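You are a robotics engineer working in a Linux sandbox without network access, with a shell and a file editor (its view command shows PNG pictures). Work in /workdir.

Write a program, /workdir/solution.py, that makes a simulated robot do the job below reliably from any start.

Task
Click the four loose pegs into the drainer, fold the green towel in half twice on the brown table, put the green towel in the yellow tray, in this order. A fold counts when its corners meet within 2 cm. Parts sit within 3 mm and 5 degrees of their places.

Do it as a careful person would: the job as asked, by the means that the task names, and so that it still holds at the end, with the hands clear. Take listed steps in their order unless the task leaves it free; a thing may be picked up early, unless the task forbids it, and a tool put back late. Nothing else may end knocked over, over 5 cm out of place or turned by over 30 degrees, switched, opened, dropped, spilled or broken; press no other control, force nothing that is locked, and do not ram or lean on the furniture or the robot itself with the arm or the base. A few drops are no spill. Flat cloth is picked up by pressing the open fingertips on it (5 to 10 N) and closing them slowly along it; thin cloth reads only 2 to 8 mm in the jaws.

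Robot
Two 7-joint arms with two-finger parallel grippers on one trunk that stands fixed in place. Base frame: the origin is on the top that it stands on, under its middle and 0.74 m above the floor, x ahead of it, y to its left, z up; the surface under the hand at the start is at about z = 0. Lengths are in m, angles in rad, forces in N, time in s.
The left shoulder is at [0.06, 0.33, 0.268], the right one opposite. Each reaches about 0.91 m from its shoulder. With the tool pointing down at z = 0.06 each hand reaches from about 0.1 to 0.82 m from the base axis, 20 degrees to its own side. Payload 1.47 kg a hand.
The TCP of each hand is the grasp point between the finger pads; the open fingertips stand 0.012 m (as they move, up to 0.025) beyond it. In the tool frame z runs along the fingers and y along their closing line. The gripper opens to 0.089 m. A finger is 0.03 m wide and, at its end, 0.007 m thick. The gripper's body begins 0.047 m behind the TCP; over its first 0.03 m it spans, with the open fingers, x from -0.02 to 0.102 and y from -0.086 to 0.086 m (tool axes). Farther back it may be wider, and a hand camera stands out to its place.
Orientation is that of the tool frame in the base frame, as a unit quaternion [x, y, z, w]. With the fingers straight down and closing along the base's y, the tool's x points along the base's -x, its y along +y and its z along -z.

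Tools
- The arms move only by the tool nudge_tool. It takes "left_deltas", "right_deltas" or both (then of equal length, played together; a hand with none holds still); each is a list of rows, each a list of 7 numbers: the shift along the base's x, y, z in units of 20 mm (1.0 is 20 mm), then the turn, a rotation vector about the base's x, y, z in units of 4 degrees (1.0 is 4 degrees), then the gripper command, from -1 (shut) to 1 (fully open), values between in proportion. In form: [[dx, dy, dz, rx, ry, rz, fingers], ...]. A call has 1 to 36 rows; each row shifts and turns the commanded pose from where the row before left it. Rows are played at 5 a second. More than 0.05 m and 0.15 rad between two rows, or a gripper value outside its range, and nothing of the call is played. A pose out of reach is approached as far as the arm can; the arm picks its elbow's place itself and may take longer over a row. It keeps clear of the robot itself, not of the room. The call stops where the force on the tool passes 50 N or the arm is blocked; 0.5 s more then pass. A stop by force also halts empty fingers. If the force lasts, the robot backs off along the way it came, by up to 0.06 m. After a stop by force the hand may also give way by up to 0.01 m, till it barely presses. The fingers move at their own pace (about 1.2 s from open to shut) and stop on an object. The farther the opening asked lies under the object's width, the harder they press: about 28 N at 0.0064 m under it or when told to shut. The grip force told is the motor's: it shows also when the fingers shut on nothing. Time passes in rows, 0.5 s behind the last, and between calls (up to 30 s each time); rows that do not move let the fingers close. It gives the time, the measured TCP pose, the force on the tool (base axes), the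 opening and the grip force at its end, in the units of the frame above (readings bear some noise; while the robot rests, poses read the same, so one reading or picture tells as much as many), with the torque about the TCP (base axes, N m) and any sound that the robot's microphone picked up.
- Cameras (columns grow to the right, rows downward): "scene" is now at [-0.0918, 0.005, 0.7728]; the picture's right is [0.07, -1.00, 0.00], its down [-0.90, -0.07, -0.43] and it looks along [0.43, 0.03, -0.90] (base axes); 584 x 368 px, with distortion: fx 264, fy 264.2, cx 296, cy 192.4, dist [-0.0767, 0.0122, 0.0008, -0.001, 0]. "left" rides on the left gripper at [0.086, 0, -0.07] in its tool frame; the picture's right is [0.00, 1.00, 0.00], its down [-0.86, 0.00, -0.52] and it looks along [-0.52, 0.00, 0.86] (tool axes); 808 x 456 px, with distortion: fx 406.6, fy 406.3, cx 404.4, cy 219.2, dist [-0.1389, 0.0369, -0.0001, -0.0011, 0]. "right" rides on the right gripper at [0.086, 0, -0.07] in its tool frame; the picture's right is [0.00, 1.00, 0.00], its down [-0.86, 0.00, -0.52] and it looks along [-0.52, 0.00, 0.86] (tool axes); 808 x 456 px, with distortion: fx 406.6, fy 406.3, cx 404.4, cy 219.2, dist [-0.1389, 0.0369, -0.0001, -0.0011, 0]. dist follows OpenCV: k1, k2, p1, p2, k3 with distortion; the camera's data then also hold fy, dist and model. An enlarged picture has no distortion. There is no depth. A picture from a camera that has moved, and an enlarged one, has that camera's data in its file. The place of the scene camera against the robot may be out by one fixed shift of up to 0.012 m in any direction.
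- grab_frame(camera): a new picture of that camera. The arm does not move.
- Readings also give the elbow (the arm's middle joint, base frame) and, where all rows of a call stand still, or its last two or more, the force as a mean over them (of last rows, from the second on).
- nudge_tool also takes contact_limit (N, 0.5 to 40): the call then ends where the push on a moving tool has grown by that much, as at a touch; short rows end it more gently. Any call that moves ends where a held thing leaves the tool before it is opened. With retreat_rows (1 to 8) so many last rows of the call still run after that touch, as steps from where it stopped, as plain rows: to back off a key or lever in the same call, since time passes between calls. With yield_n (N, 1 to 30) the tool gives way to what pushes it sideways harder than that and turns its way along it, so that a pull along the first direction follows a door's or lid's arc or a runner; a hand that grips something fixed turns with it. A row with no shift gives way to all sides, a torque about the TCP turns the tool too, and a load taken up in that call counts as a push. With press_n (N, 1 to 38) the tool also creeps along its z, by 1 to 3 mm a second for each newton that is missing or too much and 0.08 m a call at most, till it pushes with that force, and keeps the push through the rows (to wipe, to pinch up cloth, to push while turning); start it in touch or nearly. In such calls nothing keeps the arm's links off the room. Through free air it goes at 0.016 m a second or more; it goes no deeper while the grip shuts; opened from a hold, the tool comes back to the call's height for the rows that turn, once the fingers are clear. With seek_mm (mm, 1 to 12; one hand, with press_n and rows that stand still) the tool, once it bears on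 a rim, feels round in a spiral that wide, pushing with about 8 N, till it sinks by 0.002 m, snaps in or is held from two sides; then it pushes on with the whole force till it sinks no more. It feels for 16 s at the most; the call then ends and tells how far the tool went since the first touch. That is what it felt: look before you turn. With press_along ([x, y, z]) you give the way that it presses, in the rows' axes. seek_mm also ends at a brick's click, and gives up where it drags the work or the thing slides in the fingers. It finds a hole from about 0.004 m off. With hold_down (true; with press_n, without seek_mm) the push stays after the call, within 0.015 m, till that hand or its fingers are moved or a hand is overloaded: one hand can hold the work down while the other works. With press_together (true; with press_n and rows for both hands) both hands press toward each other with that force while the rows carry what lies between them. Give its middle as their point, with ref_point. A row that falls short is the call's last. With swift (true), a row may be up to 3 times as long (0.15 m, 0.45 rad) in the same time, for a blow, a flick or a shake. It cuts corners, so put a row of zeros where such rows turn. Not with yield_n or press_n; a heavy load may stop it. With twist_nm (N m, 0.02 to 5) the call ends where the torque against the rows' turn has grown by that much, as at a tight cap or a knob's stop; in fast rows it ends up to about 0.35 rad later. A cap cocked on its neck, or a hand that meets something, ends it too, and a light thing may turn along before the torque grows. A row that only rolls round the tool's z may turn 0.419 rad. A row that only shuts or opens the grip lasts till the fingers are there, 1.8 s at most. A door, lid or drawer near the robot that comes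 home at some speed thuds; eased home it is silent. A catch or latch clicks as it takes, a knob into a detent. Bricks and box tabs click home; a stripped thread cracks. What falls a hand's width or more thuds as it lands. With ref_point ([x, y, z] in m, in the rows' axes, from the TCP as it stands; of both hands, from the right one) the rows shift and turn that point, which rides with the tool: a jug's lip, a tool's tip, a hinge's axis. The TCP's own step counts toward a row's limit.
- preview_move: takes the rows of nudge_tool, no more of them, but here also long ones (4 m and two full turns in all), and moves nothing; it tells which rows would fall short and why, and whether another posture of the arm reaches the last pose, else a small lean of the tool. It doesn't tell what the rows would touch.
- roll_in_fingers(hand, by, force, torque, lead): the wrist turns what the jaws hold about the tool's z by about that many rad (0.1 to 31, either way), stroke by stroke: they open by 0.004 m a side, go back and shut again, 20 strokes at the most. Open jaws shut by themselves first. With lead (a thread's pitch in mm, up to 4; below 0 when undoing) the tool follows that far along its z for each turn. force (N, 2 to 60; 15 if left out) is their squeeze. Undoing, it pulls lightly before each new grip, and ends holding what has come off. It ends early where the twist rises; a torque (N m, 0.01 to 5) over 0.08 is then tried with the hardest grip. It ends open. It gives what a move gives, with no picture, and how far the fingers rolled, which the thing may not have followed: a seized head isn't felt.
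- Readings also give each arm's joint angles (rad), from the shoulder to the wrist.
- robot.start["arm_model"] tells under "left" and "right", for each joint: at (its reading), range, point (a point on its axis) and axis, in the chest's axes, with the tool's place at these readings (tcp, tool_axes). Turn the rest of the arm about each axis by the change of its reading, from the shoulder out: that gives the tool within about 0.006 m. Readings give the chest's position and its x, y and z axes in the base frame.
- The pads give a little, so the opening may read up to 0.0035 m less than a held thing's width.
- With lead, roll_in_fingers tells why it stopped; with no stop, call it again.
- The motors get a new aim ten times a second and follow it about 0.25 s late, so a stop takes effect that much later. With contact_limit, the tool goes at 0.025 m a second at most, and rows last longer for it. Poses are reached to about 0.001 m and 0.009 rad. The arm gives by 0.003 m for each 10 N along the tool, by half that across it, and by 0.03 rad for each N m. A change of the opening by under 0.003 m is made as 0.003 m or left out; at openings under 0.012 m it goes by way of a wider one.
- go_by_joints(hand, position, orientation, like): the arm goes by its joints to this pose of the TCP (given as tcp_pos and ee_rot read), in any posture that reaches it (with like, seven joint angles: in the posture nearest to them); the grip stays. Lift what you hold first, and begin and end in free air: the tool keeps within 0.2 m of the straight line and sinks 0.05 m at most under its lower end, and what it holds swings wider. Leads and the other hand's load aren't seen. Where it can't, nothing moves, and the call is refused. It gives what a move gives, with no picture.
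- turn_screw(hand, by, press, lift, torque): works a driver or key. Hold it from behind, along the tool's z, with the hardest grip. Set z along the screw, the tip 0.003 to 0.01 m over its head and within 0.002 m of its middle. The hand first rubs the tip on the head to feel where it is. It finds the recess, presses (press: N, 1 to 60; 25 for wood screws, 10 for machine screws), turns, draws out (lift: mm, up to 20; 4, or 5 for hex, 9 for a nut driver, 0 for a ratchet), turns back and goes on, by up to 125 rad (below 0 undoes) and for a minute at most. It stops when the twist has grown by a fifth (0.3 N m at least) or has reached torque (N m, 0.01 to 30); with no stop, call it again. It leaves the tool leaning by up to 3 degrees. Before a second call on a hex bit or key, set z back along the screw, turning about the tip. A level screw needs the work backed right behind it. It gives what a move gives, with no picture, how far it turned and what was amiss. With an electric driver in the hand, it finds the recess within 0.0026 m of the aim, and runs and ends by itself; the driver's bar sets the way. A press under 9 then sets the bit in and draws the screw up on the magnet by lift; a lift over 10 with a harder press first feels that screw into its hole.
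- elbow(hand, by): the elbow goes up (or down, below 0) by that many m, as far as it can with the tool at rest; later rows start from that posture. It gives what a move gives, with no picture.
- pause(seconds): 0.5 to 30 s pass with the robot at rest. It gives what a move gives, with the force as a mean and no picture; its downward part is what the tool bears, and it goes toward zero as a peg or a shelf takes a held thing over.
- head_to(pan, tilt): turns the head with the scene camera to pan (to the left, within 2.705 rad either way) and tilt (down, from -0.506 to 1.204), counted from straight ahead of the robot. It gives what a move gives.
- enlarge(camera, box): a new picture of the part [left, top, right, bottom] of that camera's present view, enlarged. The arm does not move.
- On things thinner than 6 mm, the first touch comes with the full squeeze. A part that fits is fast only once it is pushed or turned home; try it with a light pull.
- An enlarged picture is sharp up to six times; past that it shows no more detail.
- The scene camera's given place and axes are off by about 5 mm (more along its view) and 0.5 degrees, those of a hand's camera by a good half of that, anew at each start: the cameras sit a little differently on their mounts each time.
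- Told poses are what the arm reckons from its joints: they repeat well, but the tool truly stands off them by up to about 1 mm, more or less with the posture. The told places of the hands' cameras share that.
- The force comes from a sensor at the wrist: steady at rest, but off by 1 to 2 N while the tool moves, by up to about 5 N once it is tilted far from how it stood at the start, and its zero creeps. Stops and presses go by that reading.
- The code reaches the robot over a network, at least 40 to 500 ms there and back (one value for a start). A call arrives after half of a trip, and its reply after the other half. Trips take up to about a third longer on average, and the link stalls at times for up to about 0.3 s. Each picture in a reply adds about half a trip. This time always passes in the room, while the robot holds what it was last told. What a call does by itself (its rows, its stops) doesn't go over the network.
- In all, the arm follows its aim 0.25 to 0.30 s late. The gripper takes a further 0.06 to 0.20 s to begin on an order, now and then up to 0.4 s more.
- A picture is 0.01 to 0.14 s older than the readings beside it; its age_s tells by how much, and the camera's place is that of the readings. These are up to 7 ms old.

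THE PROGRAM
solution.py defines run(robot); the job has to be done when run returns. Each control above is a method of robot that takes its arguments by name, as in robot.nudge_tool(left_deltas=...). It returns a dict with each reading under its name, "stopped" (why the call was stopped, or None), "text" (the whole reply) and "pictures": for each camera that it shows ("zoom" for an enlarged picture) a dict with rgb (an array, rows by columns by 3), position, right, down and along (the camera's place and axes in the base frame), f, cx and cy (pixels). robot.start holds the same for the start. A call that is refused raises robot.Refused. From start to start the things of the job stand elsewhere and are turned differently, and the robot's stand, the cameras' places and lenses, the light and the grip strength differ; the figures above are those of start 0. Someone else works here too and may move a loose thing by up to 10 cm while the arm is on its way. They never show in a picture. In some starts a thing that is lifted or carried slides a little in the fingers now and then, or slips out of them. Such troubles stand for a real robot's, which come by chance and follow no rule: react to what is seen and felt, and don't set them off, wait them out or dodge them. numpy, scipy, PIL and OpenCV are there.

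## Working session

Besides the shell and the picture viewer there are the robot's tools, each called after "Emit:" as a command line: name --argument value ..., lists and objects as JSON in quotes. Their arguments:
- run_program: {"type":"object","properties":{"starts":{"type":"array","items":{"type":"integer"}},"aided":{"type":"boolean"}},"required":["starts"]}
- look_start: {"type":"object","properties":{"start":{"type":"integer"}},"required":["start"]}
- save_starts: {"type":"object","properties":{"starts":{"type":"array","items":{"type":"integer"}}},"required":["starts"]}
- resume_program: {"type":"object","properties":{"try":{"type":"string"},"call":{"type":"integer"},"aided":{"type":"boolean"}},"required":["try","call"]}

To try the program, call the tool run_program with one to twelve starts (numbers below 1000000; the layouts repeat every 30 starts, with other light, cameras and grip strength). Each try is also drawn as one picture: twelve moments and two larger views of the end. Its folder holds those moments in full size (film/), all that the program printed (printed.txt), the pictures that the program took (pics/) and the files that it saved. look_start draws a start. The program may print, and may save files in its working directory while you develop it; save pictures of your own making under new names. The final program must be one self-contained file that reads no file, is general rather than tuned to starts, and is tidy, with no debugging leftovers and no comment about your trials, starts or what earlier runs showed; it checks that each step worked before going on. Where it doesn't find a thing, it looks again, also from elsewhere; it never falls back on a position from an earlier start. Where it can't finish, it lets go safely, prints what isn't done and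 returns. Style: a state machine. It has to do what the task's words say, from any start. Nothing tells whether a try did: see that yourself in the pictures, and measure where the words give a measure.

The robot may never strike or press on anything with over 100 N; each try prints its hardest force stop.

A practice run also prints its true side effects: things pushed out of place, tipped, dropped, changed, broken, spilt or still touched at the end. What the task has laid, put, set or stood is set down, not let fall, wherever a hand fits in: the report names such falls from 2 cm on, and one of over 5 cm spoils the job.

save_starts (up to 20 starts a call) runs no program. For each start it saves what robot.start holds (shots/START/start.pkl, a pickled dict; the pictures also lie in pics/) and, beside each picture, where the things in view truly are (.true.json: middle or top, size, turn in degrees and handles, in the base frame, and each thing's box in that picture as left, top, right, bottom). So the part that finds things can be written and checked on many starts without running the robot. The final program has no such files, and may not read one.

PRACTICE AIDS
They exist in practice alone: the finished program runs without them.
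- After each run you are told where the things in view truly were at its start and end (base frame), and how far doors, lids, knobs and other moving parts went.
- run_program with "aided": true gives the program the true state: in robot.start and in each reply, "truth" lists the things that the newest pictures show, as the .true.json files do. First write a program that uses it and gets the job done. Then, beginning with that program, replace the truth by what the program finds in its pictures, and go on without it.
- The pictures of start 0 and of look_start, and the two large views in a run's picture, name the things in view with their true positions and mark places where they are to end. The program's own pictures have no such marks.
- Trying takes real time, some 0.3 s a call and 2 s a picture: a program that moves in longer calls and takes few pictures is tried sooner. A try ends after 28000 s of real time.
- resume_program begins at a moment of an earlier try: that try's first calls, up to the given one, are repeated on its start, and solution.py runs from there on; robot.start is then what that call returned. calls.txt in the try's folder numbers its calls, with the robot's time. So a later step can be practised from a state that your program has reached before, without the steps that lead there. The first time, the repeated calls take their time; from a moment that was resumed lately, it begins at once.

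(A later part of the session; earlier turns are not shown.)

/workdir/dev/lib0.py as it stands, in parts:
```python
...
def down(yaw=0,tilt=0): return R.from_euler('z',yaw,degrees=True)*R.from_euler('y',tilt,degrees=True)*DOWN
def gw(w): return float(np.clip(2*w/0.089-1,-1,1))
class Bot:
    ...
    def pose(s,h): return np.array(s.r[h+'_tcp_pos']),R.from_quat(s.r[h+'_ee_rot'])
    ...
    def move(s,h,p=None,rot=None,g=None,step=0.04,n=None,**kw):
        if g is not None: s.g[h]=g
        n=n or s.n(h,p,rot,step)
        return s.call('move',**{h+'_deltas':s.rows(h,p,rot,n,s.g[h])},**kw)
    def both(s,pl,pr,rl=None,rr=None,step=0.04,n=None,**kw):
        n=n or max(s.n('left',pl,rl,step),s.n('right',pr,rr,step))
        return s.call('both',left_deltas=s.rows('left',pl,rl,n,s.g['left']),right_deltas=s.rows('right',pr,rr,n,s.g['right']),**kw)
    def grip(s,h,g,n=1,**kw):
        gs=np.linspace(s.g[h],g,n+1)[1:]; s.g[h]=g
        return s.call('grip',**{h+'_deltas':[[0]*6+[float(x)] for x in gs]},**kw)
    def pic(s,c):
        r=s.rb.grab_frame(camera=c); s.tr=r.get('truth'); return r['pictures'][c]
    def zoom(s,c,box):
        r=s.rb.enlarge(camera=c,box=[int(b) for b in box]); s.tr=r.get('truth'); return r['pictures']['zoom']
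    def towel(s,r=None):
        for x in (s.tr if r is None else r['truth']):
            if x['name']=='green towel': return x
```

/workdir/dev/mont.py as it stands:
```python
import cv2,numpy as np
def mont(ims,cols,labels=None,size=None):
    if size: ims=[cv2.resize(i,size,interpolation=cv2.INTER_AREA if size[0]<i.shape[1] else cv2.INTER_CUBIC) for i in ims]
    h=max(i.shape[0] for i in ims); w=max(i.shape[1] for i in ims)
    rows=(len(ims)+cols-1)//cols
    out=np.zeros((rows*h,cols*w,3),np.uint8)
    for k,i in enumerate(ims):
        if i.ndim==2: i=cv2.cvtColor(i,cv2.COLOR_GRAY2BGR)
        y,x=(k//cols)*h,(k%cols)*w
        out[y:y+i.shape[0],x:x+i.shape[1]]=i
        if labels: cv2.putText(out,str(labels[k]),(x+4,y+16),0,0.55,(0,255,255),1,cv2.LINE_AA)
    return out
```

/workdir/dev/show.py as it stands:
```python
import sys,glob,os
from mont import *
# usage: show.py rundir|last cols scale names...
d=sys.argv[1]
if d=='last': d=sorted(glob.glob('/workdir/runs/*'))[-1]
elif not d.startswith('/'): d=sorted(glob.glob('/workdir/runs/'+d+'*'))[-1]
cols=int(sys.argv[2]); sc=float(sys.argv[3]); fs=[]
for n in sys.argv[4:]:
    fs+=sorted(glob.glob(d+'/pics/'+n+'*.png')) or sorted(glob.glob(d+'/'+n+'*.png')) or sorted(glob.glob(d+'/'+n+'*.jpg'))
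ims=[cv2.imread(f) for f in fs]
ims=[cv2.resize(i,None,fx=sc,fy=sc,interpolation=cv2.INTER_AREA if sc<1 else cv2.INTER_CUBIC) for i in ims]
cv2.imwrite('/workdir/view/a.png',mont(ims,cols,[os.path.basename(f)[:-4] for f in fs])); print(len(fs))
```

View /workdir/view/a.png

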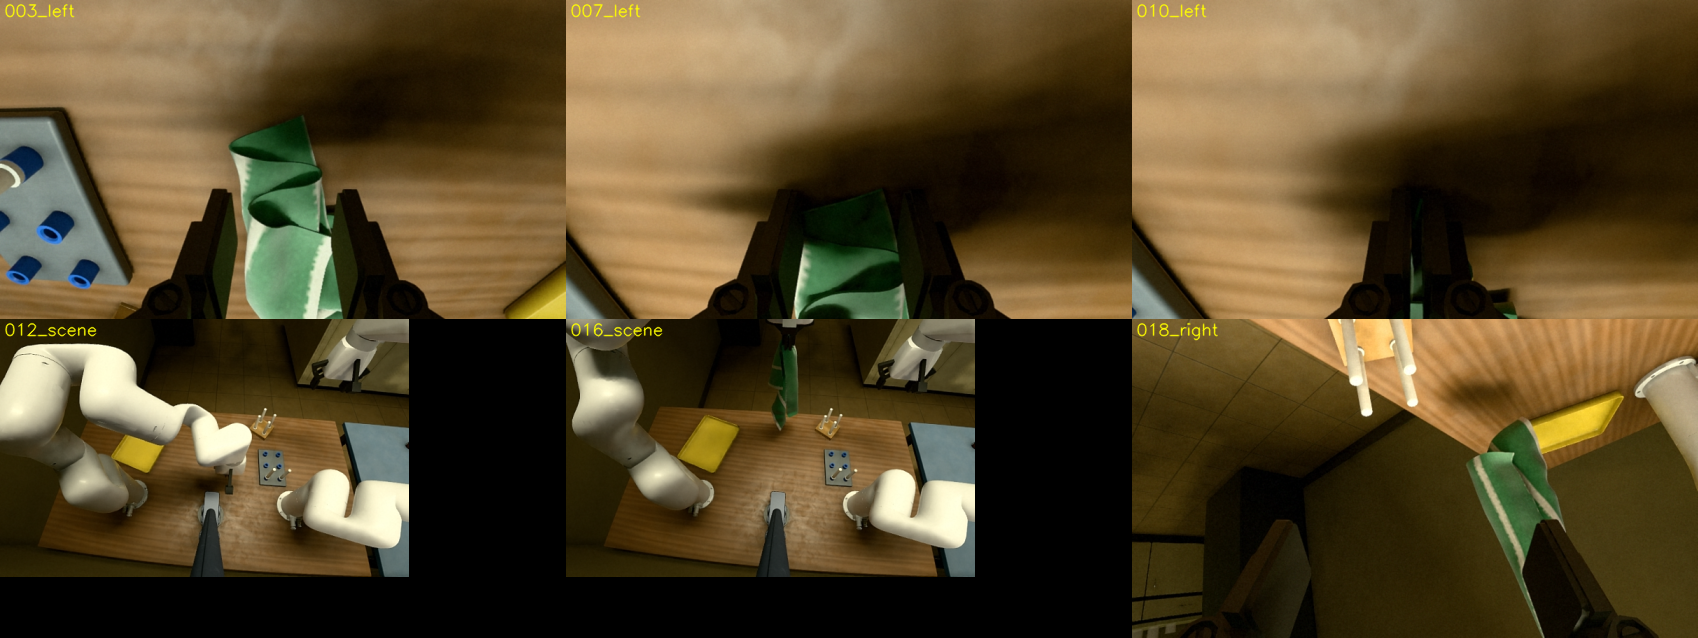

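```bash
cd /workdir; cat >> dev/lib0.py <<'E'
    def corners(s,cam='scene'):
        s.pic(cam); T=s.towel()
        if T is None: print('no towel'); return None
        print('   corners',T['own_corners'],'open',T['lies_open'],'top',T['top_z']); return np.array(T['own_corners'])
    def pinch(s,h,p,rot,w=0.035,pic=False):
        s.move(h,[p[0],p[1],0.09],rot,g=gw(w))
        if pic: s.pic(h)
        s.move(h,[p[0],p[1],0.032],rot)
        s.move(h,[p[0],p[1],0.015],rot,contact_limit=4,n=6)
        s.grip(h,-1,n=4,press_n=7)
E
cat > solution.py <<'E'
import sys; sys.path.insert(0,'/workdir/dev')
from lib0 import *
def run(robot):
    b=Bot(robot); b.g['left']=-1
    b.move('right',[0.38,-0.3,0.3],down())
    b.move('left',[0.3,-0.06,0.41])
    b.move('left',[0.3,0.16,0.25],step=0.02)
    c=b.corners()
    b.zoom('scene',[230,120,380,240])
    d=np.array([0,1.0,0]); p=c[0]+d*0.015
    b.pinch('right',p,down(0),pic=True)
    b.pic('right')
    b.move('right',[0.3,-0.12,0.3],step=0.03)
    c=b.corners()
    b.both([0.33,0.19,0.35],[0.33,-0.19,0.35],step=0.02)
    c=b.corners()
    b.zoom('scene',[170,0,450,200])
    b.grip('left',0)
    b.move('right',[0.33,-0.03,0.5])
    b.move('left',[0.33,0.3,0.3])
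    b.r=robot.pause(seconds=1)
    c=b.corners()
    b.zoom('scene',[230,0,400,150])
E
```

```text
(no output)
```

Emit:
resume_program --try "runs/004_start0" --call 16 --aided true

```text
start 0: the program ran to its end; ended at 61 s after 22 calls; force stops 0; side effects: tea towel is still touched; picture: runs/005_start0/film.png
truly, at the start (base frame, m): drainer peg middle [0.432, -0.254, 0.061], turned 55.0 degrees; drainer peg middle [0.391, -0.226, 0.061], turned 55.0 degrees; drainer peg middle [0.461, -0.213, 0.061], turned 55.0 degrees; drainer peg middle [0.42, -0.185, 0.061], turned 55.0 degrees; green towel middle [0.278, -0.026, 0.02], its own corners [[0.373, -0.005, 0.001], [0.283, 0.02, 0.001], [0.146, -0.044, 0.001], [0.229, -0.017, 0.025]], 19% lying open; brown table top [0.165, 0.03, 0.0], turned -90.0 degrees; yellow tray top [0.305, 0.338, 0.004], turned -108.0 degrees; peg block middle [0.426, -0.22, 0.01], turned 55.0 degrees; glassware drainer middle [0.225, -0.255, 0.064], turned 90.0 degrees; yellow tray middle [0.305, 0.338, 0.011], turned 72.0 degrees
truly, at the end (base frame, m): drainer peg middle [0.432, -0.254, 0.061], turned 55.0 degrees; drainer peg middle [0.391, -0.226, 0.061], turned 55.0 degrees; drainer peg middle [0.461, -0.213, 0.061], turned 55.0 degrees; drainer peg middle [0.42, -0.185, 0.061], turned 55.0 degrees; green towel middle [0.352, -0.028, 0.293], its own corners [[0.341, -0.039, 0.452], [0.418, -0.038, 0.264], [0.375, 0.037, 0.089], [0.34, -0.114, 0.172]], 11% lying open; brown table top [0.165, 0.03, 0.0], turned -90.0 degrees; yellow tray top [0.305, 0.338, 0.004], turned -108.0 degrees; yellow tray middle [0.305, 0.338, 0.011], turned 72.0 degrees
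t=31.9 real=6.1 move stop=None | right p=[0.3798, -0.2997, 0.3011] F=[0.3, 0.3, 0.2] w=0.0889 gf=0.0 
t=33.2 real=4.2 move stop=None | left p=[0.2997, -0.0597, 0.4109] F=[-0.2, 0.0, -0.2] w=0.004 gf=5.6 
t=36.7 real=9.8 move stop=None | left p=[0.2996, 0.1597, 0.2489] F=[0.1, 0.1, -0.1] w=0.004 gf=5.1 
   corners [[0.29, -0.046, 0.001], [0.324, -0.026, 0.022], [0.29, 0.16, 0.225], [0.273, 0.196, 0.083]] open 0.2 top 0.241
t=40.0 real=6.6 move stop=None | right p=[0.2899, -0.0311, 0.0892] F=[0.1, -0.2, 0.3] w=0.0349 gf=0.0 
t=41.4 real=3.3 move stop=None | right p=[0.29, -0.0312, 0.0326] F=[0.1, -0.1, 0.7] w=0.0349 gf=0.0 
t=42.8 real=3.7 move stop=stopped in row 4 (right hand): the force on the tool changed by as much as was asked; the commanded pose now lies on the row's line, as far along as the tool got | right p=[0.2904, -0.0306, 0.0281] F=[-0.2, -0.7, 2.5] w=0.0349 gf=0.0 {'stopped in row 4 (right hand)': "the force on the tool changed by as much as was asked; the commanded pose now lies on the row's line, as far along as the tool got"}
t=45.5 real=11.9 grip stop=None | right p=[0.291, -0.0294, 0.0275] F=[0.2, 1.1, 6.7] w=0.0025 gf=27.7 
t=48.5 real=12.9 move stop=None | right p=[0.2987, -0.1224, 0.2968] F=[-0.1, 0.1, -0.3] w=0.0025 gf=27.2 
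   corners [[0.311, -0.131, 0.248], [0.376, -0.101, 0.065], [0.29, 0.16, 0.225], [0.308, 0.113, 0.081]] open 0.24 top 0.284
t=51.5 real=12.0 both stop=None | left p=[0.3288, 0.189, 0.3506] F=[-0.3, -3.5, -0.3] w=0.0043 gf=28.0 | right p=[0.3303, -0.1892, 0.3511] F=[0.0, 4.0, 0.1] w=0.0025 gf=27.4 
   corners [[0.344, -0.194, 0.302], [0.364, -0.021, 0.191], [0.319, 0.19, 0.327], [0.357, 0.082, 0.201]] open 0.16 top 0.345
t=54.1 real=5.8 grip stop=None | left p=[0.3286, 0.1891, 0.3508] F=[-0.2, 0.3, -0.3] w=0.0443 gf=0.1 
t=56.0 real=5.4 move stop=None | right p=[0.3309, -0.0308, 0.5002] F=[1.0, -0.4, -0.5] w=0.0025 gf=27.6 
t=58.2 real=5.2 move stop=None | left p=[0.3321, 0.3011, 0.3] F=[0.0, 0.3, -0.1] w=0.0443 gf=0.1 
   corners [[0.341, -0.039, 0.452], [0.42, -0.038, 0.264], [0.374, 0.032, 0.088], [0.341, -0.114, 0.172]] open 0.1 top 0.487
```

```bash
cd /workdir; d=$(ls -d runs/* | tail -1); echo $d; cut -c1-220 $d/printed.txt | head -12; ls $d/pics/*.png | xargs -n1 basename | xargs; cd dev; python show.py last 3 0.8 '0*zoom' '0*right'
```

```text
runs/005_start0
t=31.9 real=6.1 move stop=None | right p=[0.3798, -0.2997, 0.3011] F=[0.3, 0.3, 0.2] w=0.0889 gf=0.0 
t=33.2 real=4.2 move stop=None | left p=[0.2997, -0.0597, 0.4109] F=[-0.2, 0.0, -0.2] w=0.004 gf=5.6 
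t=36.7 real=9.8 move stop=None | left p=[0.2996, 0.1597, 0.2489] F=[0.1, 0.1, -0.1] w=0.004 gf=5.1 
   corners [[0.29, -0.046, 0.001], [0.324, -0.026, 0.022], [0.29, 0.16, 0.225], [0.273, 0.196, 0.083]] open 0.2 top 0.241
t=40.0 real=6.6 move stop=None | right p=[0.2899, -0.0311, 0.0892] F=[0.1, -0.2, 0.3] w=0.0349 gf=0.0 
t=41.4 real=3.3 move stop=None | right p=[0.29, -0.0312, 0.0326] F=[0.1, -0.1, 0.7] w=0.0349 gf=0.0 
t=42.8 real=3.7 move stop=stopped in row 4 (right hand): the force on the tool changed by as much as was asked; the commanded pose now lies on the row's line, as far along as the tool got | right p=[0.2904, -0.0306, 0.02
t=45.5 real=11.9 grip stop=None | right p=[0.291, -0.0294, 0.0275] F=[0.2, 1.1, 6.7] w=0.0025 gf=27.7 
t=48.5 real=12.9 move stop=None | right p=[0.2987, -0.1224, 0.2968] F=[-0.1, 0.1, -0.3] w=0.0025 gf=27.2 
   corners [[0.311, -0.131, 0.248], [0.376, -0.101, 0.065], [0.29, 0.16, 0.225], [0.308, 0.113, 0.081]] open 0.24 top 0.284
t=51.5 real=12.0 both stop=None | left p=[0.3288, 0.189, 0.3506] F=[-0.3, -3.5, -0.3] w=0.0043 gf=28.0 | right p=[0.3303, -0.1892, 0.3511] F=[0.0, 4.0, 0.1] w=0.0025 gf=27.4 
   corners [[0.344, -0.194, 0.302], [0.364, -0.021, 0.191], [0.319, 0.19, 0.327], [0.357, 0.082, 0.201]] open 0.16 top 0.345
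021_right.png 026_scene.png 027_zoom.png 029_right.png 034_right.png 037_scene.png 039_scene.png 040_zoom.png 046_scene.png 047_zoom.png
6
```

View /workdir/view/a.png

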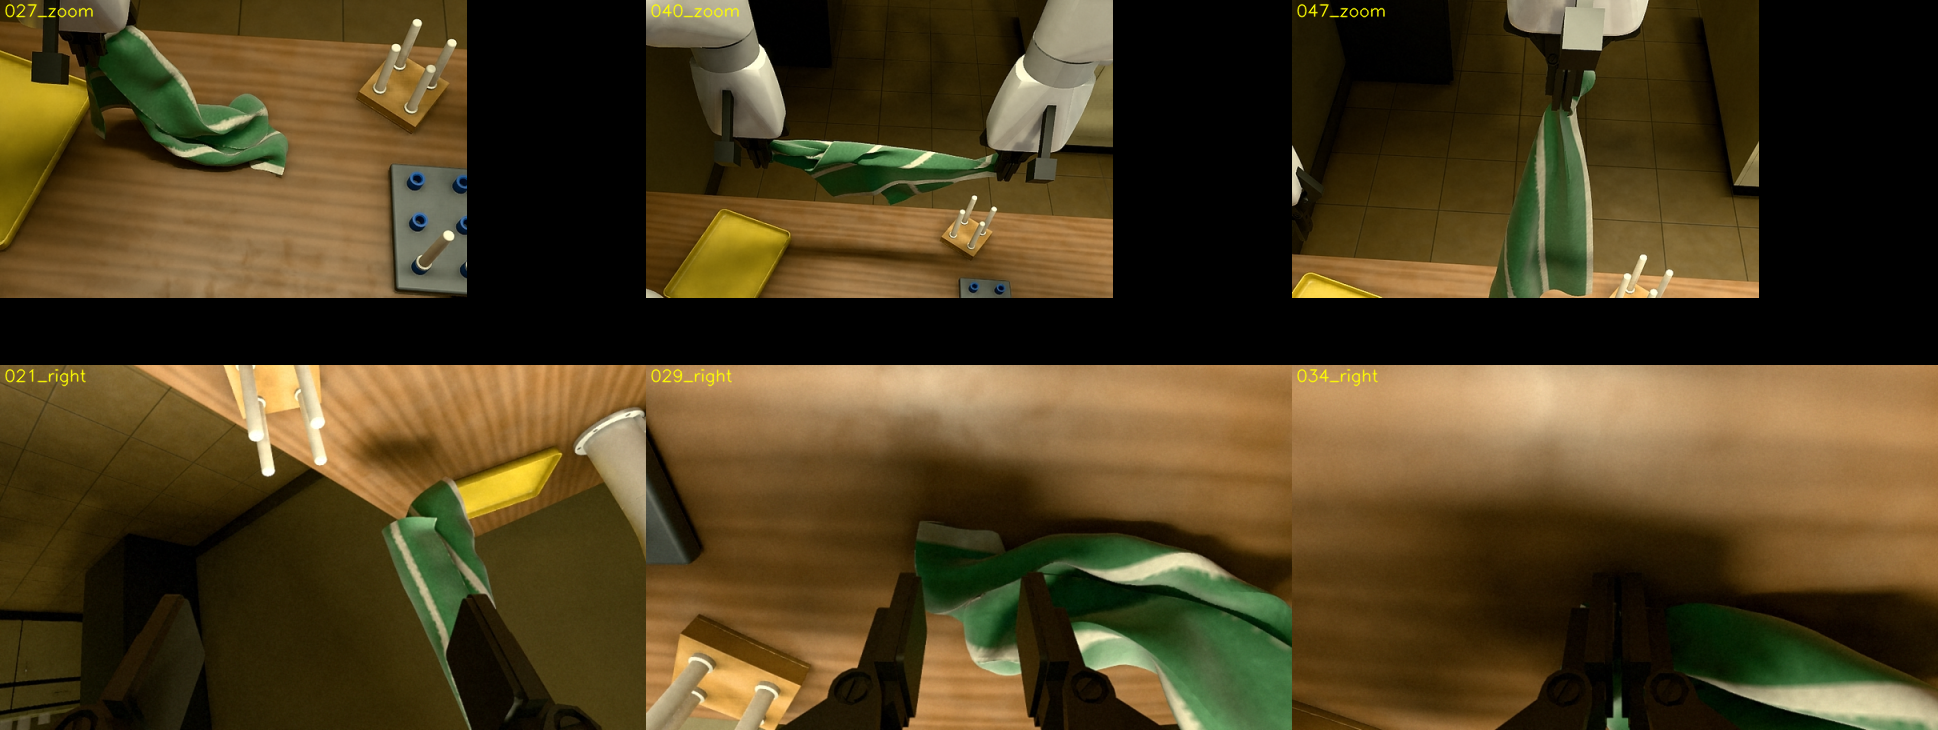

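```bash
cd /workdir; cat > solution.py <<'E'
import sys; sys.path.insert(0,'/workdir/dev')
from lib0 import *
def run(robot):
    b=Bot(robot); b.g['right']=-1
    b.move('right',[0.3,0.08,0.42])
    b.move('right',[0.3,-0.12,0.25],step=0.03)
    c=b.corners()
    b.zoom('scene',[210,110,380,240])
    p=c[2]+np.array([0,-0.012,0])
    b.pinch('left',p,down(80),pic=True)
    b.both([0.33,0.17,0.3],[0.33,-0.13,0.3],down(0),down(0))
    b.both([0.36,0.25,0.3],[0.36,-0.19,0.3],contact_limit=2.5,n=8)
    c=b.corners()
    b.zoom('scene',[170,20,450,220])
    pl,pr=b.pose('left')[0],b.pose('right')[0]
    pl[1]-=0.01
    b.both([0.4,pl[1],0.19],[0.4,pr[1],0.19])
    b.both([0.22,pl[1],0.05],[0.22,pr[1],0.05],step=0.03)
    c=b.corners()
    b.zoom('scene',[190,100,420,260])
    b.grip('left',gw(0.04))
    b.move('left',[0.22,0.15,0.25])
    b.pic('left')
    c=b.corners()
E
```

```text
(no output)
```

Emit:
resume_program --try "runs/005_start0" --call 38 --aided true

```text
start 0: the program ran to its end; ended at 95 s after 21 calls; force stops 0; side effects: tea towel is still touched; picture: runs/006_start0/film.png
truly, at the start (base frame, m): drainer peg middle [0.432, -0.254, 0.061], turned 55.0 degrees; drainer peg middle [0.391, -0.226, 0.061], turned 55.0 degrees; drainer peg middle [0.461, -0.213, 0.061], turned 55.0 degrees; drainer peg middle [0.42, -0.185, 0.061], turned 55.0 degrees; green towel middle [0.278, -0.026, 0.02], its own corners [[0.373, -0.005, 0.001], [0.283, 0.02, 0.001], [0.146, -0.044, 0.001], [0.229, -0.017, 0.025]], 19% lying open; brown table top [0.165, 0.03, 0.0], turned -90.0 degrees; yellow tray top [0.305, 0.338, 0.004], turned -108.0 degrees; peg block middle [0.426, -0.22, 0.01], turned 55.0 degrees; glassware drainer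 middle [0.225, -0.255, 0.064], turned 90.0 degrees; yellow tray middle [0.305, 0.338, 0.011], turned 72.0 degrees
truly, at the end (base frame, m): drainer peg middle [0.432, -0.254, 0.061], turned 55.0 degrees; drainer peg middle [0.391, -0.226, 0.061], turned 55.0 degrees; drainer peg middle [0.461, -0.213, 0.061], turned 55.0 degrees; drainer peg middle [0.42, -0.185, 0.061], turned 55.0 degrees; green towel middle [0.254, 0.001, 0.005], its own corners [[0.23, -0.173, 0.001], [0.409, -0.032, 0.001], [0.15, 0.218, 0.017], [0.369, 0.088, 0.001]], 57% lying open; brown table top [0.165, 0.03, 0.0], turned -90.0 degrees; yellow tray top [0.305, 0.338, 0.004], turned -108.0 degrees; glassware drainer middle [0.225, -0.255, 0.064], turned 90.0 degrees; peg block middle [0.426, -0.22, 0.01], turned 55.0 degrees; yellow tray middle [0.305, 0.338, 0.011], turned 72.0 degrees
.1196, 0.2496] F=[0.3, 0.1, -0.3] w=0.0022 gf=28.1 
   corners [[0.312, -0.128, 0.201], [0.382, -0.156, 0.014], [0.323, 0.149, 0.011], [0.311, -0.094, 0.001]] open 0.22 top 0.236
t=68.4 real=6.6 move stop=None | left p=[0.323, 0.1363, 0.09] F=[-0.3, -0.3, 0.2] w=0.0353 gf=0.1 
t=69.7 real=2.7 move stop=None | left p=[0.3223, 0.1369, 0.0315] F=[-0.2, 0.3, -0.1] w=0.0353 gf=0.1 
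t=71.3 real=4.1 move stop=stopped in row 4 (left hand): the force on the tool changed by as much as was asked; the commanded pose now lies on the row's line, as far along as the tool got | left p=[0.3233, 0.1371, 0.0246] F=[-0.2, 0.4, 0.7] w=0.0353 gf=0.1 {'stopped in row 4 (left hand)': "the force on the tool changed by as much as was asked; the commanded pose now lies on the row's line, as far along as the tool got"}
t=78.5 real=25.5 grip stop=None | left p=[0.3237, 0.1366, 0.0247] F=[-0.3, -0.8, 5.3] w=0.0025 gf=14.1 
t=81.2 real=11.0 both stop=None | left p=[0.3291, 0.1699, 0.2981] F=[0.0, 0.1, -0.4] w=0.0025 gf=14.2 | right p=[0.3298, -0.1299, 0.3003] F=[-0.5, 0.1, -0.2] w=0.0022 gf=28.2 
t=84.7 real=12.2 both stop=stopped in row 7 (left hand): the force on the tool changed by as much as was asked; the commanded pose now lies on the row's line, as far along as the tool got | left p=[0.3508, 0.2232, 0.2984] F=[0.5, -2.7, -0.1] w=0.0025 gf=28.1 | right p=[0.3498, -0.169, 0.3006] F=[-0.2, 3.0, 0.1] w=0.0022 gf=27.9 {'stopped in row 7 (left hand)': "the force on the tool changed by as much as was asked; the commanded pose now lies on the row's line, as far along as the tool got"}
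   corners [[0.363, -0.175, 0.251], [0.36, -0.045, 0.096], [0.36, 0.223, 0.285], [0.329, 0.072, 0.102]] open 0.16 top 0.294
t=86.9 real=6.7 both stop=None | left p=[0.3992, 0.2136, 0.1902] F=[0.2, -1.1, -0.4] w=0.0025 gf=27.4 | right p=[0.4001, -0.1696, 0.1897] F=[-0.4, 1.7, -0.3] w=0.0022 gf=27.5 
t=89.6 real=11.6 both stop=None | left p=[0.2195, 0.2125, 0.0501] F=[0.2, -1.7, 0.0] w=0.0025 gf=27.7 | right p=[0.22, -0.1685, 0.05] F=[-0.4, 1.4, 0.1] w=0.0022 gf=27.7 
   corners [[0.231, -0.173, 0.001], [0.405, -0.03, 0.001], [0.229, 0.213, 0.037], [0.37, 0.088, 0.001]] open 0.52 top 0.046
t=91.9 real=4.6 grip stop=None | left p=[0.2199, 0.2128, 0.0501] F=[0.0, 0.0, -0.1] w=0.0403 gf=0.0 
t=94.6 real=5.7 move stop=None | left p=[0.2197, 0.1508, 0.2491] F=[0.0, 0.2, 0.0] w=0.0403 gf=0.1 
   corners [[0.23, -0.173, 0.001], [0.409, -0.032, 0.001], [0.15, 0.218, 0.017], [0.369, 0.088, 0.001]] open 0.57 top 0.037
```

```bash
cd /workdir; d=$(ls -d runs/* | tail -1); echo $d; tail -2 $d/calls.txt; ls $d/pics/*.png | xargs -n1 basename | xargs; cd dev; python show.py last 3 0.75 '0*zoom' '0*left'
```

```text
runs/006_start0
58 94.8 s grab_frame
59 95.1 s grab_frame
050_zoom.png 053_scene.png 054_zoom.png 056_left.png 065_scene.png 066_zoom.png 069_scene.png 070_zoom.png 073_left.png 074_scene.png
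6
```

View /workdir/view/a.png

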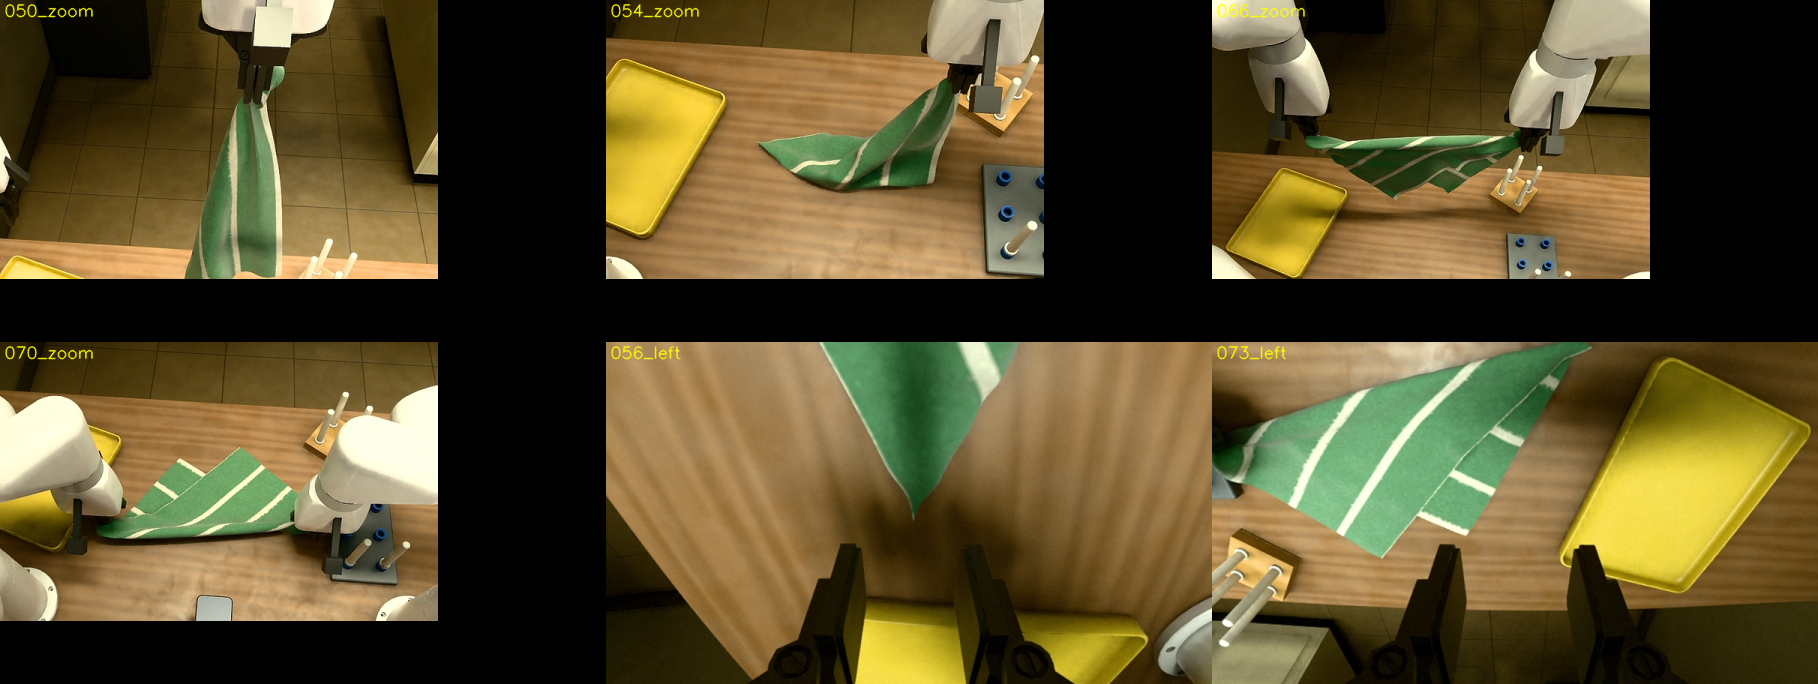

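```bash
cd /workdir
cat > solution.py <<'E'
import sys; sys.path.insert(0,'/workdir/dev')
from lib0 import *
def run(robot):
    b=Bot(robot); b.g['right']=-1
    c=b.corners()
    p=c[1]+np.array([-0.014,0.003,0])
    b.pinch('left',p,down(-10),pic=True)
    b.both([0.36,0.05,0.25],[0.28,-0.13,0.25],down(0),down(0))
    b.both([0.33,0.1,0.40],[0.33,-0.1,0.40],down(0),down(0))
    b.both([0.33,0.15,0.40],[0.33,-0.15,0.40],contact_limit=2,n=6)
    c=b.corners()
    b.zoom('scene',[200,0,420,200])
    pl,pr=b.pose('left')[0],b.pose('right')[0]
    pl[1]-=0.004
    b.both([0.47,pl[1],0.34],[0.47,pr[1],0.34])
    b.both([0.16,pl[1],0.035],[0.16,pr[1],0.035],step=0.03)
    c=b.corners()
    b.zoom('scene',[190,100,420,260])
    b.g['left']=b.g['right']=gw(0.03)
    b.both(None,None,n=1)
    b.both([0.16,pl[1]+0.02,0.1],[0.16,pr[1]-0.02,0.1])
    b.both([0.3,0.3,0.3],[0.3,-0.3,0.3])
    c=b.corners()
    b.zoom('scene',[220,110,400,260])
E
```

```text
(no output)
```

Emit:
resume_program --try "runs/006_start0" --call 59 --aided true

```text
start 0: the program ran to its end; ended at 129 s after 20 calls; force stops 0; side effects: none; picture: runs/007_start0/film.png
truly, at the start (base frame, m): drainer peg middle [0.432, -0.254, 0.061], turned 55.0 degrees; drainer peg middle [0.391, -0.226, 0.061], turned 55.0 degrees; drainer peg middle [0.461, -0.213, 0.061], turned 55.0 degrees; drainer peg middle [0.42, -0.185, 0.061], turned 55.0 degrees; green towel middle [0.278, -0.026, 0.02], its own corners [[0.373, -0.005, 0.001], [0.283, 0.02, 0.001], [0.146, -0.044, 0.001], [0.229, -0.017, 0.025]], 19% lying open; brown table top [0.165, 0.03, 0.0], turned -90.0 degrees; yellow tray top [0.305, 0.338, 0.004], turned -108.0 degrees; peg block middle [0.426, -0.22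, 0.01], turned 55.0 degrees; glassware drainer middle [0.225, -0.255, 0.064], turned 90.0 degrees; yellow tray middle [0.305, 0.338, 0.011], turned 72.0 degrees
truly, at the end (base frame, m): drainer peg middle [0.432, -0.254, 0.061], turned 55.0 degrees; drainer peg middle [0.391, -0.226, 0.061], turned 55.0 degrees; drainer peg middle [0.461, -0.213, 0.061], turned 55.0 degrees; drainer peg middle [0.42, -0.185, 0.061], turned 55.0 degrees; green towel middle [0.321, -0.134, 0.012], its own corners [[0.166, -0.17, 0.001], [0.388, -0.168, 0.032], [0.278, -0.153, 0.004], [0.455, -0.165, 0.001]], 27% lying open; brown table top [0.165, 0.03, 0.0], turned -90.0 degrees; yellow tray top [0.305, 0.338, 0.004], turned -108.0 degrees; yellow tray middle [0.305, 0.338, 0.011], turned 72.0 degrees; glassware drainer middle [0.223, -0.258, 0.064], turned 92.0 degrees; peg block middle [0.426, -0.22, 0.01], turned 55.0 degrees
t=97.9 real=6.7 move stop=None | left p=[0.3949, -0.0295, 0.0898] F=[-0.8, -0.2, -0.2] w=0.0353 gf=0.1 
t=100.1 real=5.4 move stop=None | left p=[0.3948, -0.0296, 0.0328] F=[-0.1, 0.2, -0.3] w=0.0353 gf=0.1 
t=101.8 real=4.6 move stop=stopped in row 5 (left hand): the force on the tool changed by as much as was asked; the commanded pose now lies on the row's line, as far along as the tool got | left p=[0.3952, -0.0295, 0.0263] F=[0.5, 0.4, 1.3] w=0.0353 gf=0.1 {'stopped in row 5 (left hand)': "the force on the tool changed by as much as was asked; the commanded pose now lies on the row's line, as far along as the tool got"}
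t=108.9 real=22.2 grip stop=None | left p=[0.3959, -0.0294, 0.0261] F=[-0.5, 1.7, 7.1] w=0.0 gf=11.0 
t=111.2 real=9.1 both stop=None | left p=[0.3593, 0.0502, 0.2466] F=[-0.1, 0.5, -0.1] w=0.0 gf=10.8 | right p=[0.2791, -0.1301, 0.2494] F=[-0.3, -0.1, 0.0] w=0.0022 gf=27.9 
t=113.1 real=6.0 both stop=None | left p=[0.3292, 0.1004, 0.3998] F=[-0.5, 0.2, 0.1] w=0.0 gf=10.6 | right p=[0.3308, -0.0999, 0.4001] F=[-0.1, 0.1, -0.6] w=0.0022 gf=27.8 
t=115.8 real=7.0 both stop=None | left p=[0.3301, 0.1496, 0.4005] F=[-0.4, 0.0, -0.3] w=0.0 gf=10.3 | right p=[0.3307, -0.1499, 0.4001] F=[0.2, 0.3, -0.3] w=0.0022 gf=27.9 
   corners [[0.343, -0.158, 0.351], [0.358, -0.189, 0.161], [0.268, -0.145, 0.001], [0.344, -0.191, 0.07]] open 0.1 top 0.387
t=118.7 real=7.8 both stop=None | left p=[0.4702, 0.1456, 0.3399] F=[-0.2, 0.2, -0.1] w=0.0 gf=11.0 | right p=[0.4691, -0.1501, 0.3398] F=[-0.2, -0.2, 0.0] w=0.0022 gf=28.2 
t=123.2 real=19.5 both stop=None | left p=[0.16, 0.1451, 0.0345] F=[-0.3, 0.1, -0.2] w=0.0 gf=10.6 | right p=[0.1602, -0.1504, 0.0357] F=[0.5, 0.3, 0.3] w=0.0022 gf=27.8 
   corners [[0.172, -0.159, 0.001], [0.387, -0.168, 0.033], [0.278, -0.153, 0.004], [0.455, -0.165, 0.001]] open 0.26 top 0.037
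t=125.3 real=4.0 both stop=None | left p=[0.1601, 0.1451, 0.0346] F=[-0.2, 0.1, -0.3] w=0.0299 gf=0.0 | right p=[0.1603, -0.1505, 0.0357] F=[0.3, 0.2, 0.3] w=0.0299 gf=0.1 
t=126.5 real=2.6 both stop=None | left p=[0.1595, 0.1657, 0.1004] F=[-0.4, -0.1, -0.2] w=0.0299 gf=0.1 | right p=[0.1602, -0.1691, 0.0994] F=[0.1, -0.3, 0.1] w=0.0299 gf=0.0 
t=128.6 real=1.6 both stop=None | left p=[0.3005, 0.3007, 0.2999] F=[0.2, 0.4, -0.3] w=0.0299 gf=0.1 | right p=[0.3003, -0.3008, 0.301] F=[0.2, -0.2, 0.4] w=0.0299 gf=0.1 
   corners [[0.166, -0.17, 0.001], [0.388, -0.168, 0.032], [0.278, -0.153, 0.004], [0.455, -0.165, 0.001]] open 0.27 top 0.037
```

```bash
cd /workdir; d=$(ls -d runs/* | tail -1); echo $d; tail -2 $d/calls.txt; ls $d/pics/*.png | xargs -n1 basename | xargs; cd dev; python show.py last 3 0.9 '0*zoom'
```

```text
runs/007_start0
78 128.8 s grab_frame
79 129.1 s enlarge
078_scene.png 079_scene.png 081_left.png 091_scene.png 092_zoom.png 096_scene.png 097_zoom.png 101_scene.png 102_zoom.png
2
```

View /workdir/view/a.png

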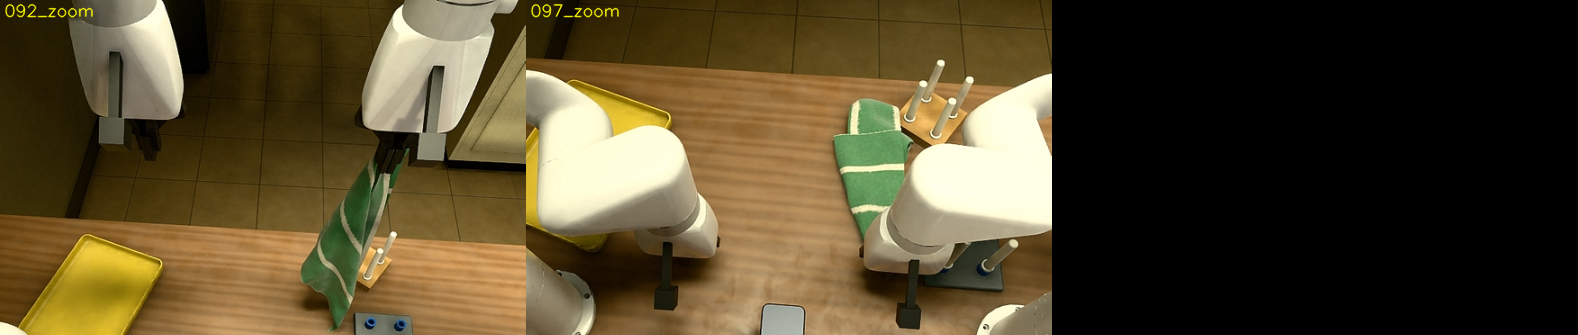

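```bash
cd /workdir; cat > solution.py <<'E'
import sys; sys.path.insert(0,'/workdir/dev')
from lib0 import *
def run(robot):
    b=Bot(robot); b.g['right']=-1
    h='left'
    def trial(name,k,inset,w,along,press=7,n=4):
        c=b.corners(h)
        a=c[(k+1)%4]-c[k]; d=c[(k-1)%4]-c[k]
        bis=a[:2]/np.linalg.norm(a[:2])+d[:2]/np.linalg.norm(d[:2]); bis/=np.linalg.norm(bis)
        p=c[k][:2]+bis*inset
        ang=np.degrees(np.arctan2(bis[1],bis[0]))   # closing dir = yaw+90
        yaw=ang+(90 if along else 0); yaw=(yaw+90)%180-90
        print('TRIAL',name,k,inset,w,along,yaw)
        b.move(h,[p[0],p[1],0.06],down(yaw),g=gw(w))
        b.move(h,[p[0],p[1],0.032],down(yaw))
        b.move(h,[p[0],p[1],0.015],down(yaw),contact_limit=4,n=6)
        b.pic(h)
        b.grip(h,-1,n=n,press_n=press)
        b.move(h,[p[0],p[1],0.06],down(yaw),n=2)
        b.corners(h)
        b.move(h,[p[0],p[1],0.032],down(yaw),n=2)
        b.grip(h,gw(0.03))
        b.move(h,[p[0],p[1],0.1],down(yaw),n=2)
    trial('A',1,0.012,0.035,True)
    trial('B',3,0.028,0.03,False)
    trial('C',1,0.025,0.03,True)
E
```

```text
(no output)
```

Emit:
resume_program --try "runs/006_start0" --call 59 --aided true

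```text
start 0: the program ran to its end; ended at 140 s after 33 calls; force stops 0; side effects: tea towel is still touched; picture: runs/008_start0/film.png
truly, at the start (base frame, m): drainer peg middle [0.432, -0.254, 0.061], turned 55.0 degrees; drainer peg middle [0.391, -0.226, 0.061], turned 55.0 degrees; drainer peg middle [0.461, -0.213, 0.061], turned 55.0 degrees; drainer peg middle [0.42, -0.185, 0.061], turned 55.0 degrees; green towel middle [0.278, -0.026, 0.02], its own corners [[0.373, -0.005, 0.001], [0.283, 0.02, 0.001], [0.146, -0.044, 0.001], [0.229, -0.017, 0.025]], 19% lying open; brown table top [0.165, 0.03, 0.0], turned -90.0 degrees; yellow tray top [0.305, 0.338, 0.004], turned -108.0 degrees; peg block middle [0.426, -0.22, 0.01], turned 55.0 degrees; glassware drainer middle [0.225, -0.255, 0.064], turned 90.0 degrees; yellow tray middle [0.305, 0.338, 0.011], turned 72.0 degrees
truly, at the end (base frame, m): drainer peg middle [0.461, -0.213, 0.061], turned 55.0 degrees; drainer peg middle [0.42, -0.185, 0.061], turned 55.0 degrees; green towel middle [0.267, -0.002, 0.005], its own corners [[0.229, -0.174, 0.001], [0.395, -0.043, 0.001], [0.173, 0.219, 0.013], [0.381, 0.086, 0.001]], 56% lying open; brown table top [0.165, 0.03, 0.0], turned -90.0 degrees; yellow tray top [0.305, 0.338, 0.004], turned -108.0 degrees; glassware drainer middle [0.225, -0.255, 0.064], turned 90.0 degrees; peg block middle [0.426, -0.22, 0.01], turned 55.0 degrees; yellow tray middle [0.305, 0.338, 0.011], turned 72.0 degrees
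 gf=0.0 
t=117.7 real=3.6 move stop=stopped in row 4 (left hand): the force on the tool changed by as much as was asked; the commanded pose now lies on the row's line, as far along as the tool got | left p=[0.3439, 0.0806, 0.0269] F=[0.0, 0.0, 1.3] w=0.0299 gf=0.1 {'stopped in row 4 (left hand)': "the force on the tool changed by as much as was asked; the commanded pose now lies on the row's line, as far along as the tool got"}
t=120.7 real=10.7 grip stop=None | left p=[0.3435, 0.0802, 0.026] F=[-1.5, 0.1, 7.3] w=0.0 gf=21.2 
t=121.8 real=3.6 move stop=None | left p=[0.3423, 0.0815, 0.057] F=[-0.1, 0.0, -0.3] w=0.0 gf=20.4 
   corners [[0.23, -0.173, 0.001], [0.41, -0.038, 0.001], [0.17, 0.22, 0.016], [0.377, 0.086, 0.001]] open 0.56 top 0.037
t=123.6 real=4.9 move stop=None | left p=[0.3435, 0.0803, 0.0318] F=[-0.2, 0.3, 0.0] w=0.0 gf=20.6 
t=125.1 real=4.7 grip stop=None | left p=[0.3436, 0.0802, 0.0319] F=[-0.1, 0.2, 0.1] w=0.0299 gf=0.0 
t=126.2 real=3.1 move stop=None | left p=[0.3425, 0.081, 0.0998] F=[0.0, -0.1, -0.4] w=0.0299 gf=0.0 
   corners [[0.23, -0.173, 0.001], [0.41, -0.038, 0.001], [0.17, 0.22, 0.016], [0.377, 0.086, 0.001]] open 0.56 top 0.037
TRIAL C 1 0.025 0.03 True 84.89993349640145
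t=129.1 real=8.2 move stop=None | left p=[0.3855, -0.0367, 0.061] F=[-0.1, -0.1, 0.1] w=0.0299 gf=0.1 
t=130.0 real=3.6 move stop=None | left p=[0.3855, -0.0361, 0.0319] F=[0.7, -0.3, -0.3] w=0.0299 gf=0.1 
t=131.6 real=5.0 move stop=stopped in row 4 (left hand): the force on the tool changed by as much as was asked; the commanded pose now lies on the row's line, as far along as the tool got | left p=[0.3849, -0.036, 0.0268] F=[-0.3, 0.2, 1.1] w=0.0299 gf=0.0 {'stopped in row 4 (left hand)': "the force on the tool changed by as much as was asked; the commanded pose now lies on the row's line, as far along as the tool got"}
t=134.7 real=9.4 grip stop=None | left p=[0.3864, -0.0367, 0.0262] F=[-0.7, 1.0, 7.4] w=0.0025 gf=28.0 
t=135.8 real=4.6 move stop=None | left p=[0.3829, -0.034, 0.0551] F=[-0.5, 0.1, -0.2] w=0.0025 gf=28.5 
   corners [[0.229, -0.174, 0.001], [0.384, -0.036, 0.011], [0.173, 0.219, 0.013], [0.381, 0.086, 0.001]] open 0.54 top 0.041
t=137.3 real=3.2 move stop=None | left p=[0.3852, -0.0356, 0.0323] F=[0.2, 0.0, -0.1] w=0.0025 gf=27.3 
t=138.9 real=3.7 grip stop=None | left p=[0.3852, -0.0357, 0.0323] F=[0.0, 0.0, -0.2] w=0.0302 gf=0.0 
t=140.0 real=2.8 move stop=None | left p=[0.3848, -0.0355, 0.1005] F=[-0.4, 0.2, -0.3] w=0.0302 gf=0.1
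```

```bash
cd /workdir; d=$(ls -d runs/* | tail -1); echo $d; grep -E "TRIAL|grip|corners" $d/printed.txt | cut -c1-170; cp runs/007_start0/pics/081_left.png $d/pics/000_left.png; cd dev; python show.py last 4 0.5 '*left'
```

```text
runs/008_start0
   corners [[0.23, -0.173, 0.001], [0.409, -0.032, 0.001], [0.15, 0.218, 0.017], [0.369, 0.088, 0.001]] open 0.57 top 0.037
TRIAL A 1 0.012 0.035 True 87.12041145724868
t=106.0 real=10.2 grip stop=None | left p=[0.3974, -0.0327, 0.0262] F=[-1.8, 0.4, 7.1] w=0.0022 gf=20.1 
   corners [[0.229, -0.174, 0.001], [0.397, -0.03, 0.032], [0.155, 0.217, 0.014], [0.37, 0.088, 0.001]] open 0.56 top 0.042
t=110.2 real=3.5 grip stop=None | left p=[0.3968, -0.0311, 0.0313] F=[-0.2, 0.1, 0.0] w=0.0299 gf=0.1 
   corners [[0.229, -0.174, 0.001], [0.409, -0.035, 0.001], [0.155, 0.217, 0.014], [0.37, 0.088, 0.001]] open 0.57 top 0.037
TRIAL B 3 0.028 0.03 False 15.37426510961285
t=120.7 real=10.7 grip stop=None | left p=[0.3435, 0.0802, 0.026] F=[-1.5, 0.1, 7.3] w=0.0 gf=21.2 
   corners [[0.23, -0.173, 0.001], [0.41, -0.038, 0.001], [0.17, 0.22, 0.016], [0.377, 0.086, 0.001]] open 0.56 top 0.037
t=125.1 real=4.7 grip stop=None | left p=[0.3436, 0.0802, 0.0319] F=[-0.1, 0.2, 0.1] w=0.0299 gf=0.0 
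   corners [[0.23, -0.173, 0.001], [0.41, -0.038, 0.001], [0.17, 0.22, 0.016], [0.377, 0.086, 0.001]] open 0.56 top 0.037
TRIAL C 1 0.025 0.03 True 84.89993349640145
t=134.7 real=9.4 grip stop=None | left p=[0.3864, -0.0367, 0.0262] F=[-0.7, 1.0, 7.4] w=0.0025 gf=28.0 
   corners [[0.229, -0.174, 0.001], [0.384, -0.036, 0.011], [0.173, 0.219, 0.013], [0.381, 0.086, 0.001]] open 0.54 top 0.041
t=138.9 real=3.7 grip stop=None | left p=[0.3852, -0.0357, 0.0323] F=[0.0, 0.0, -0.2] w=0.0302 gf=0.0 
10
```

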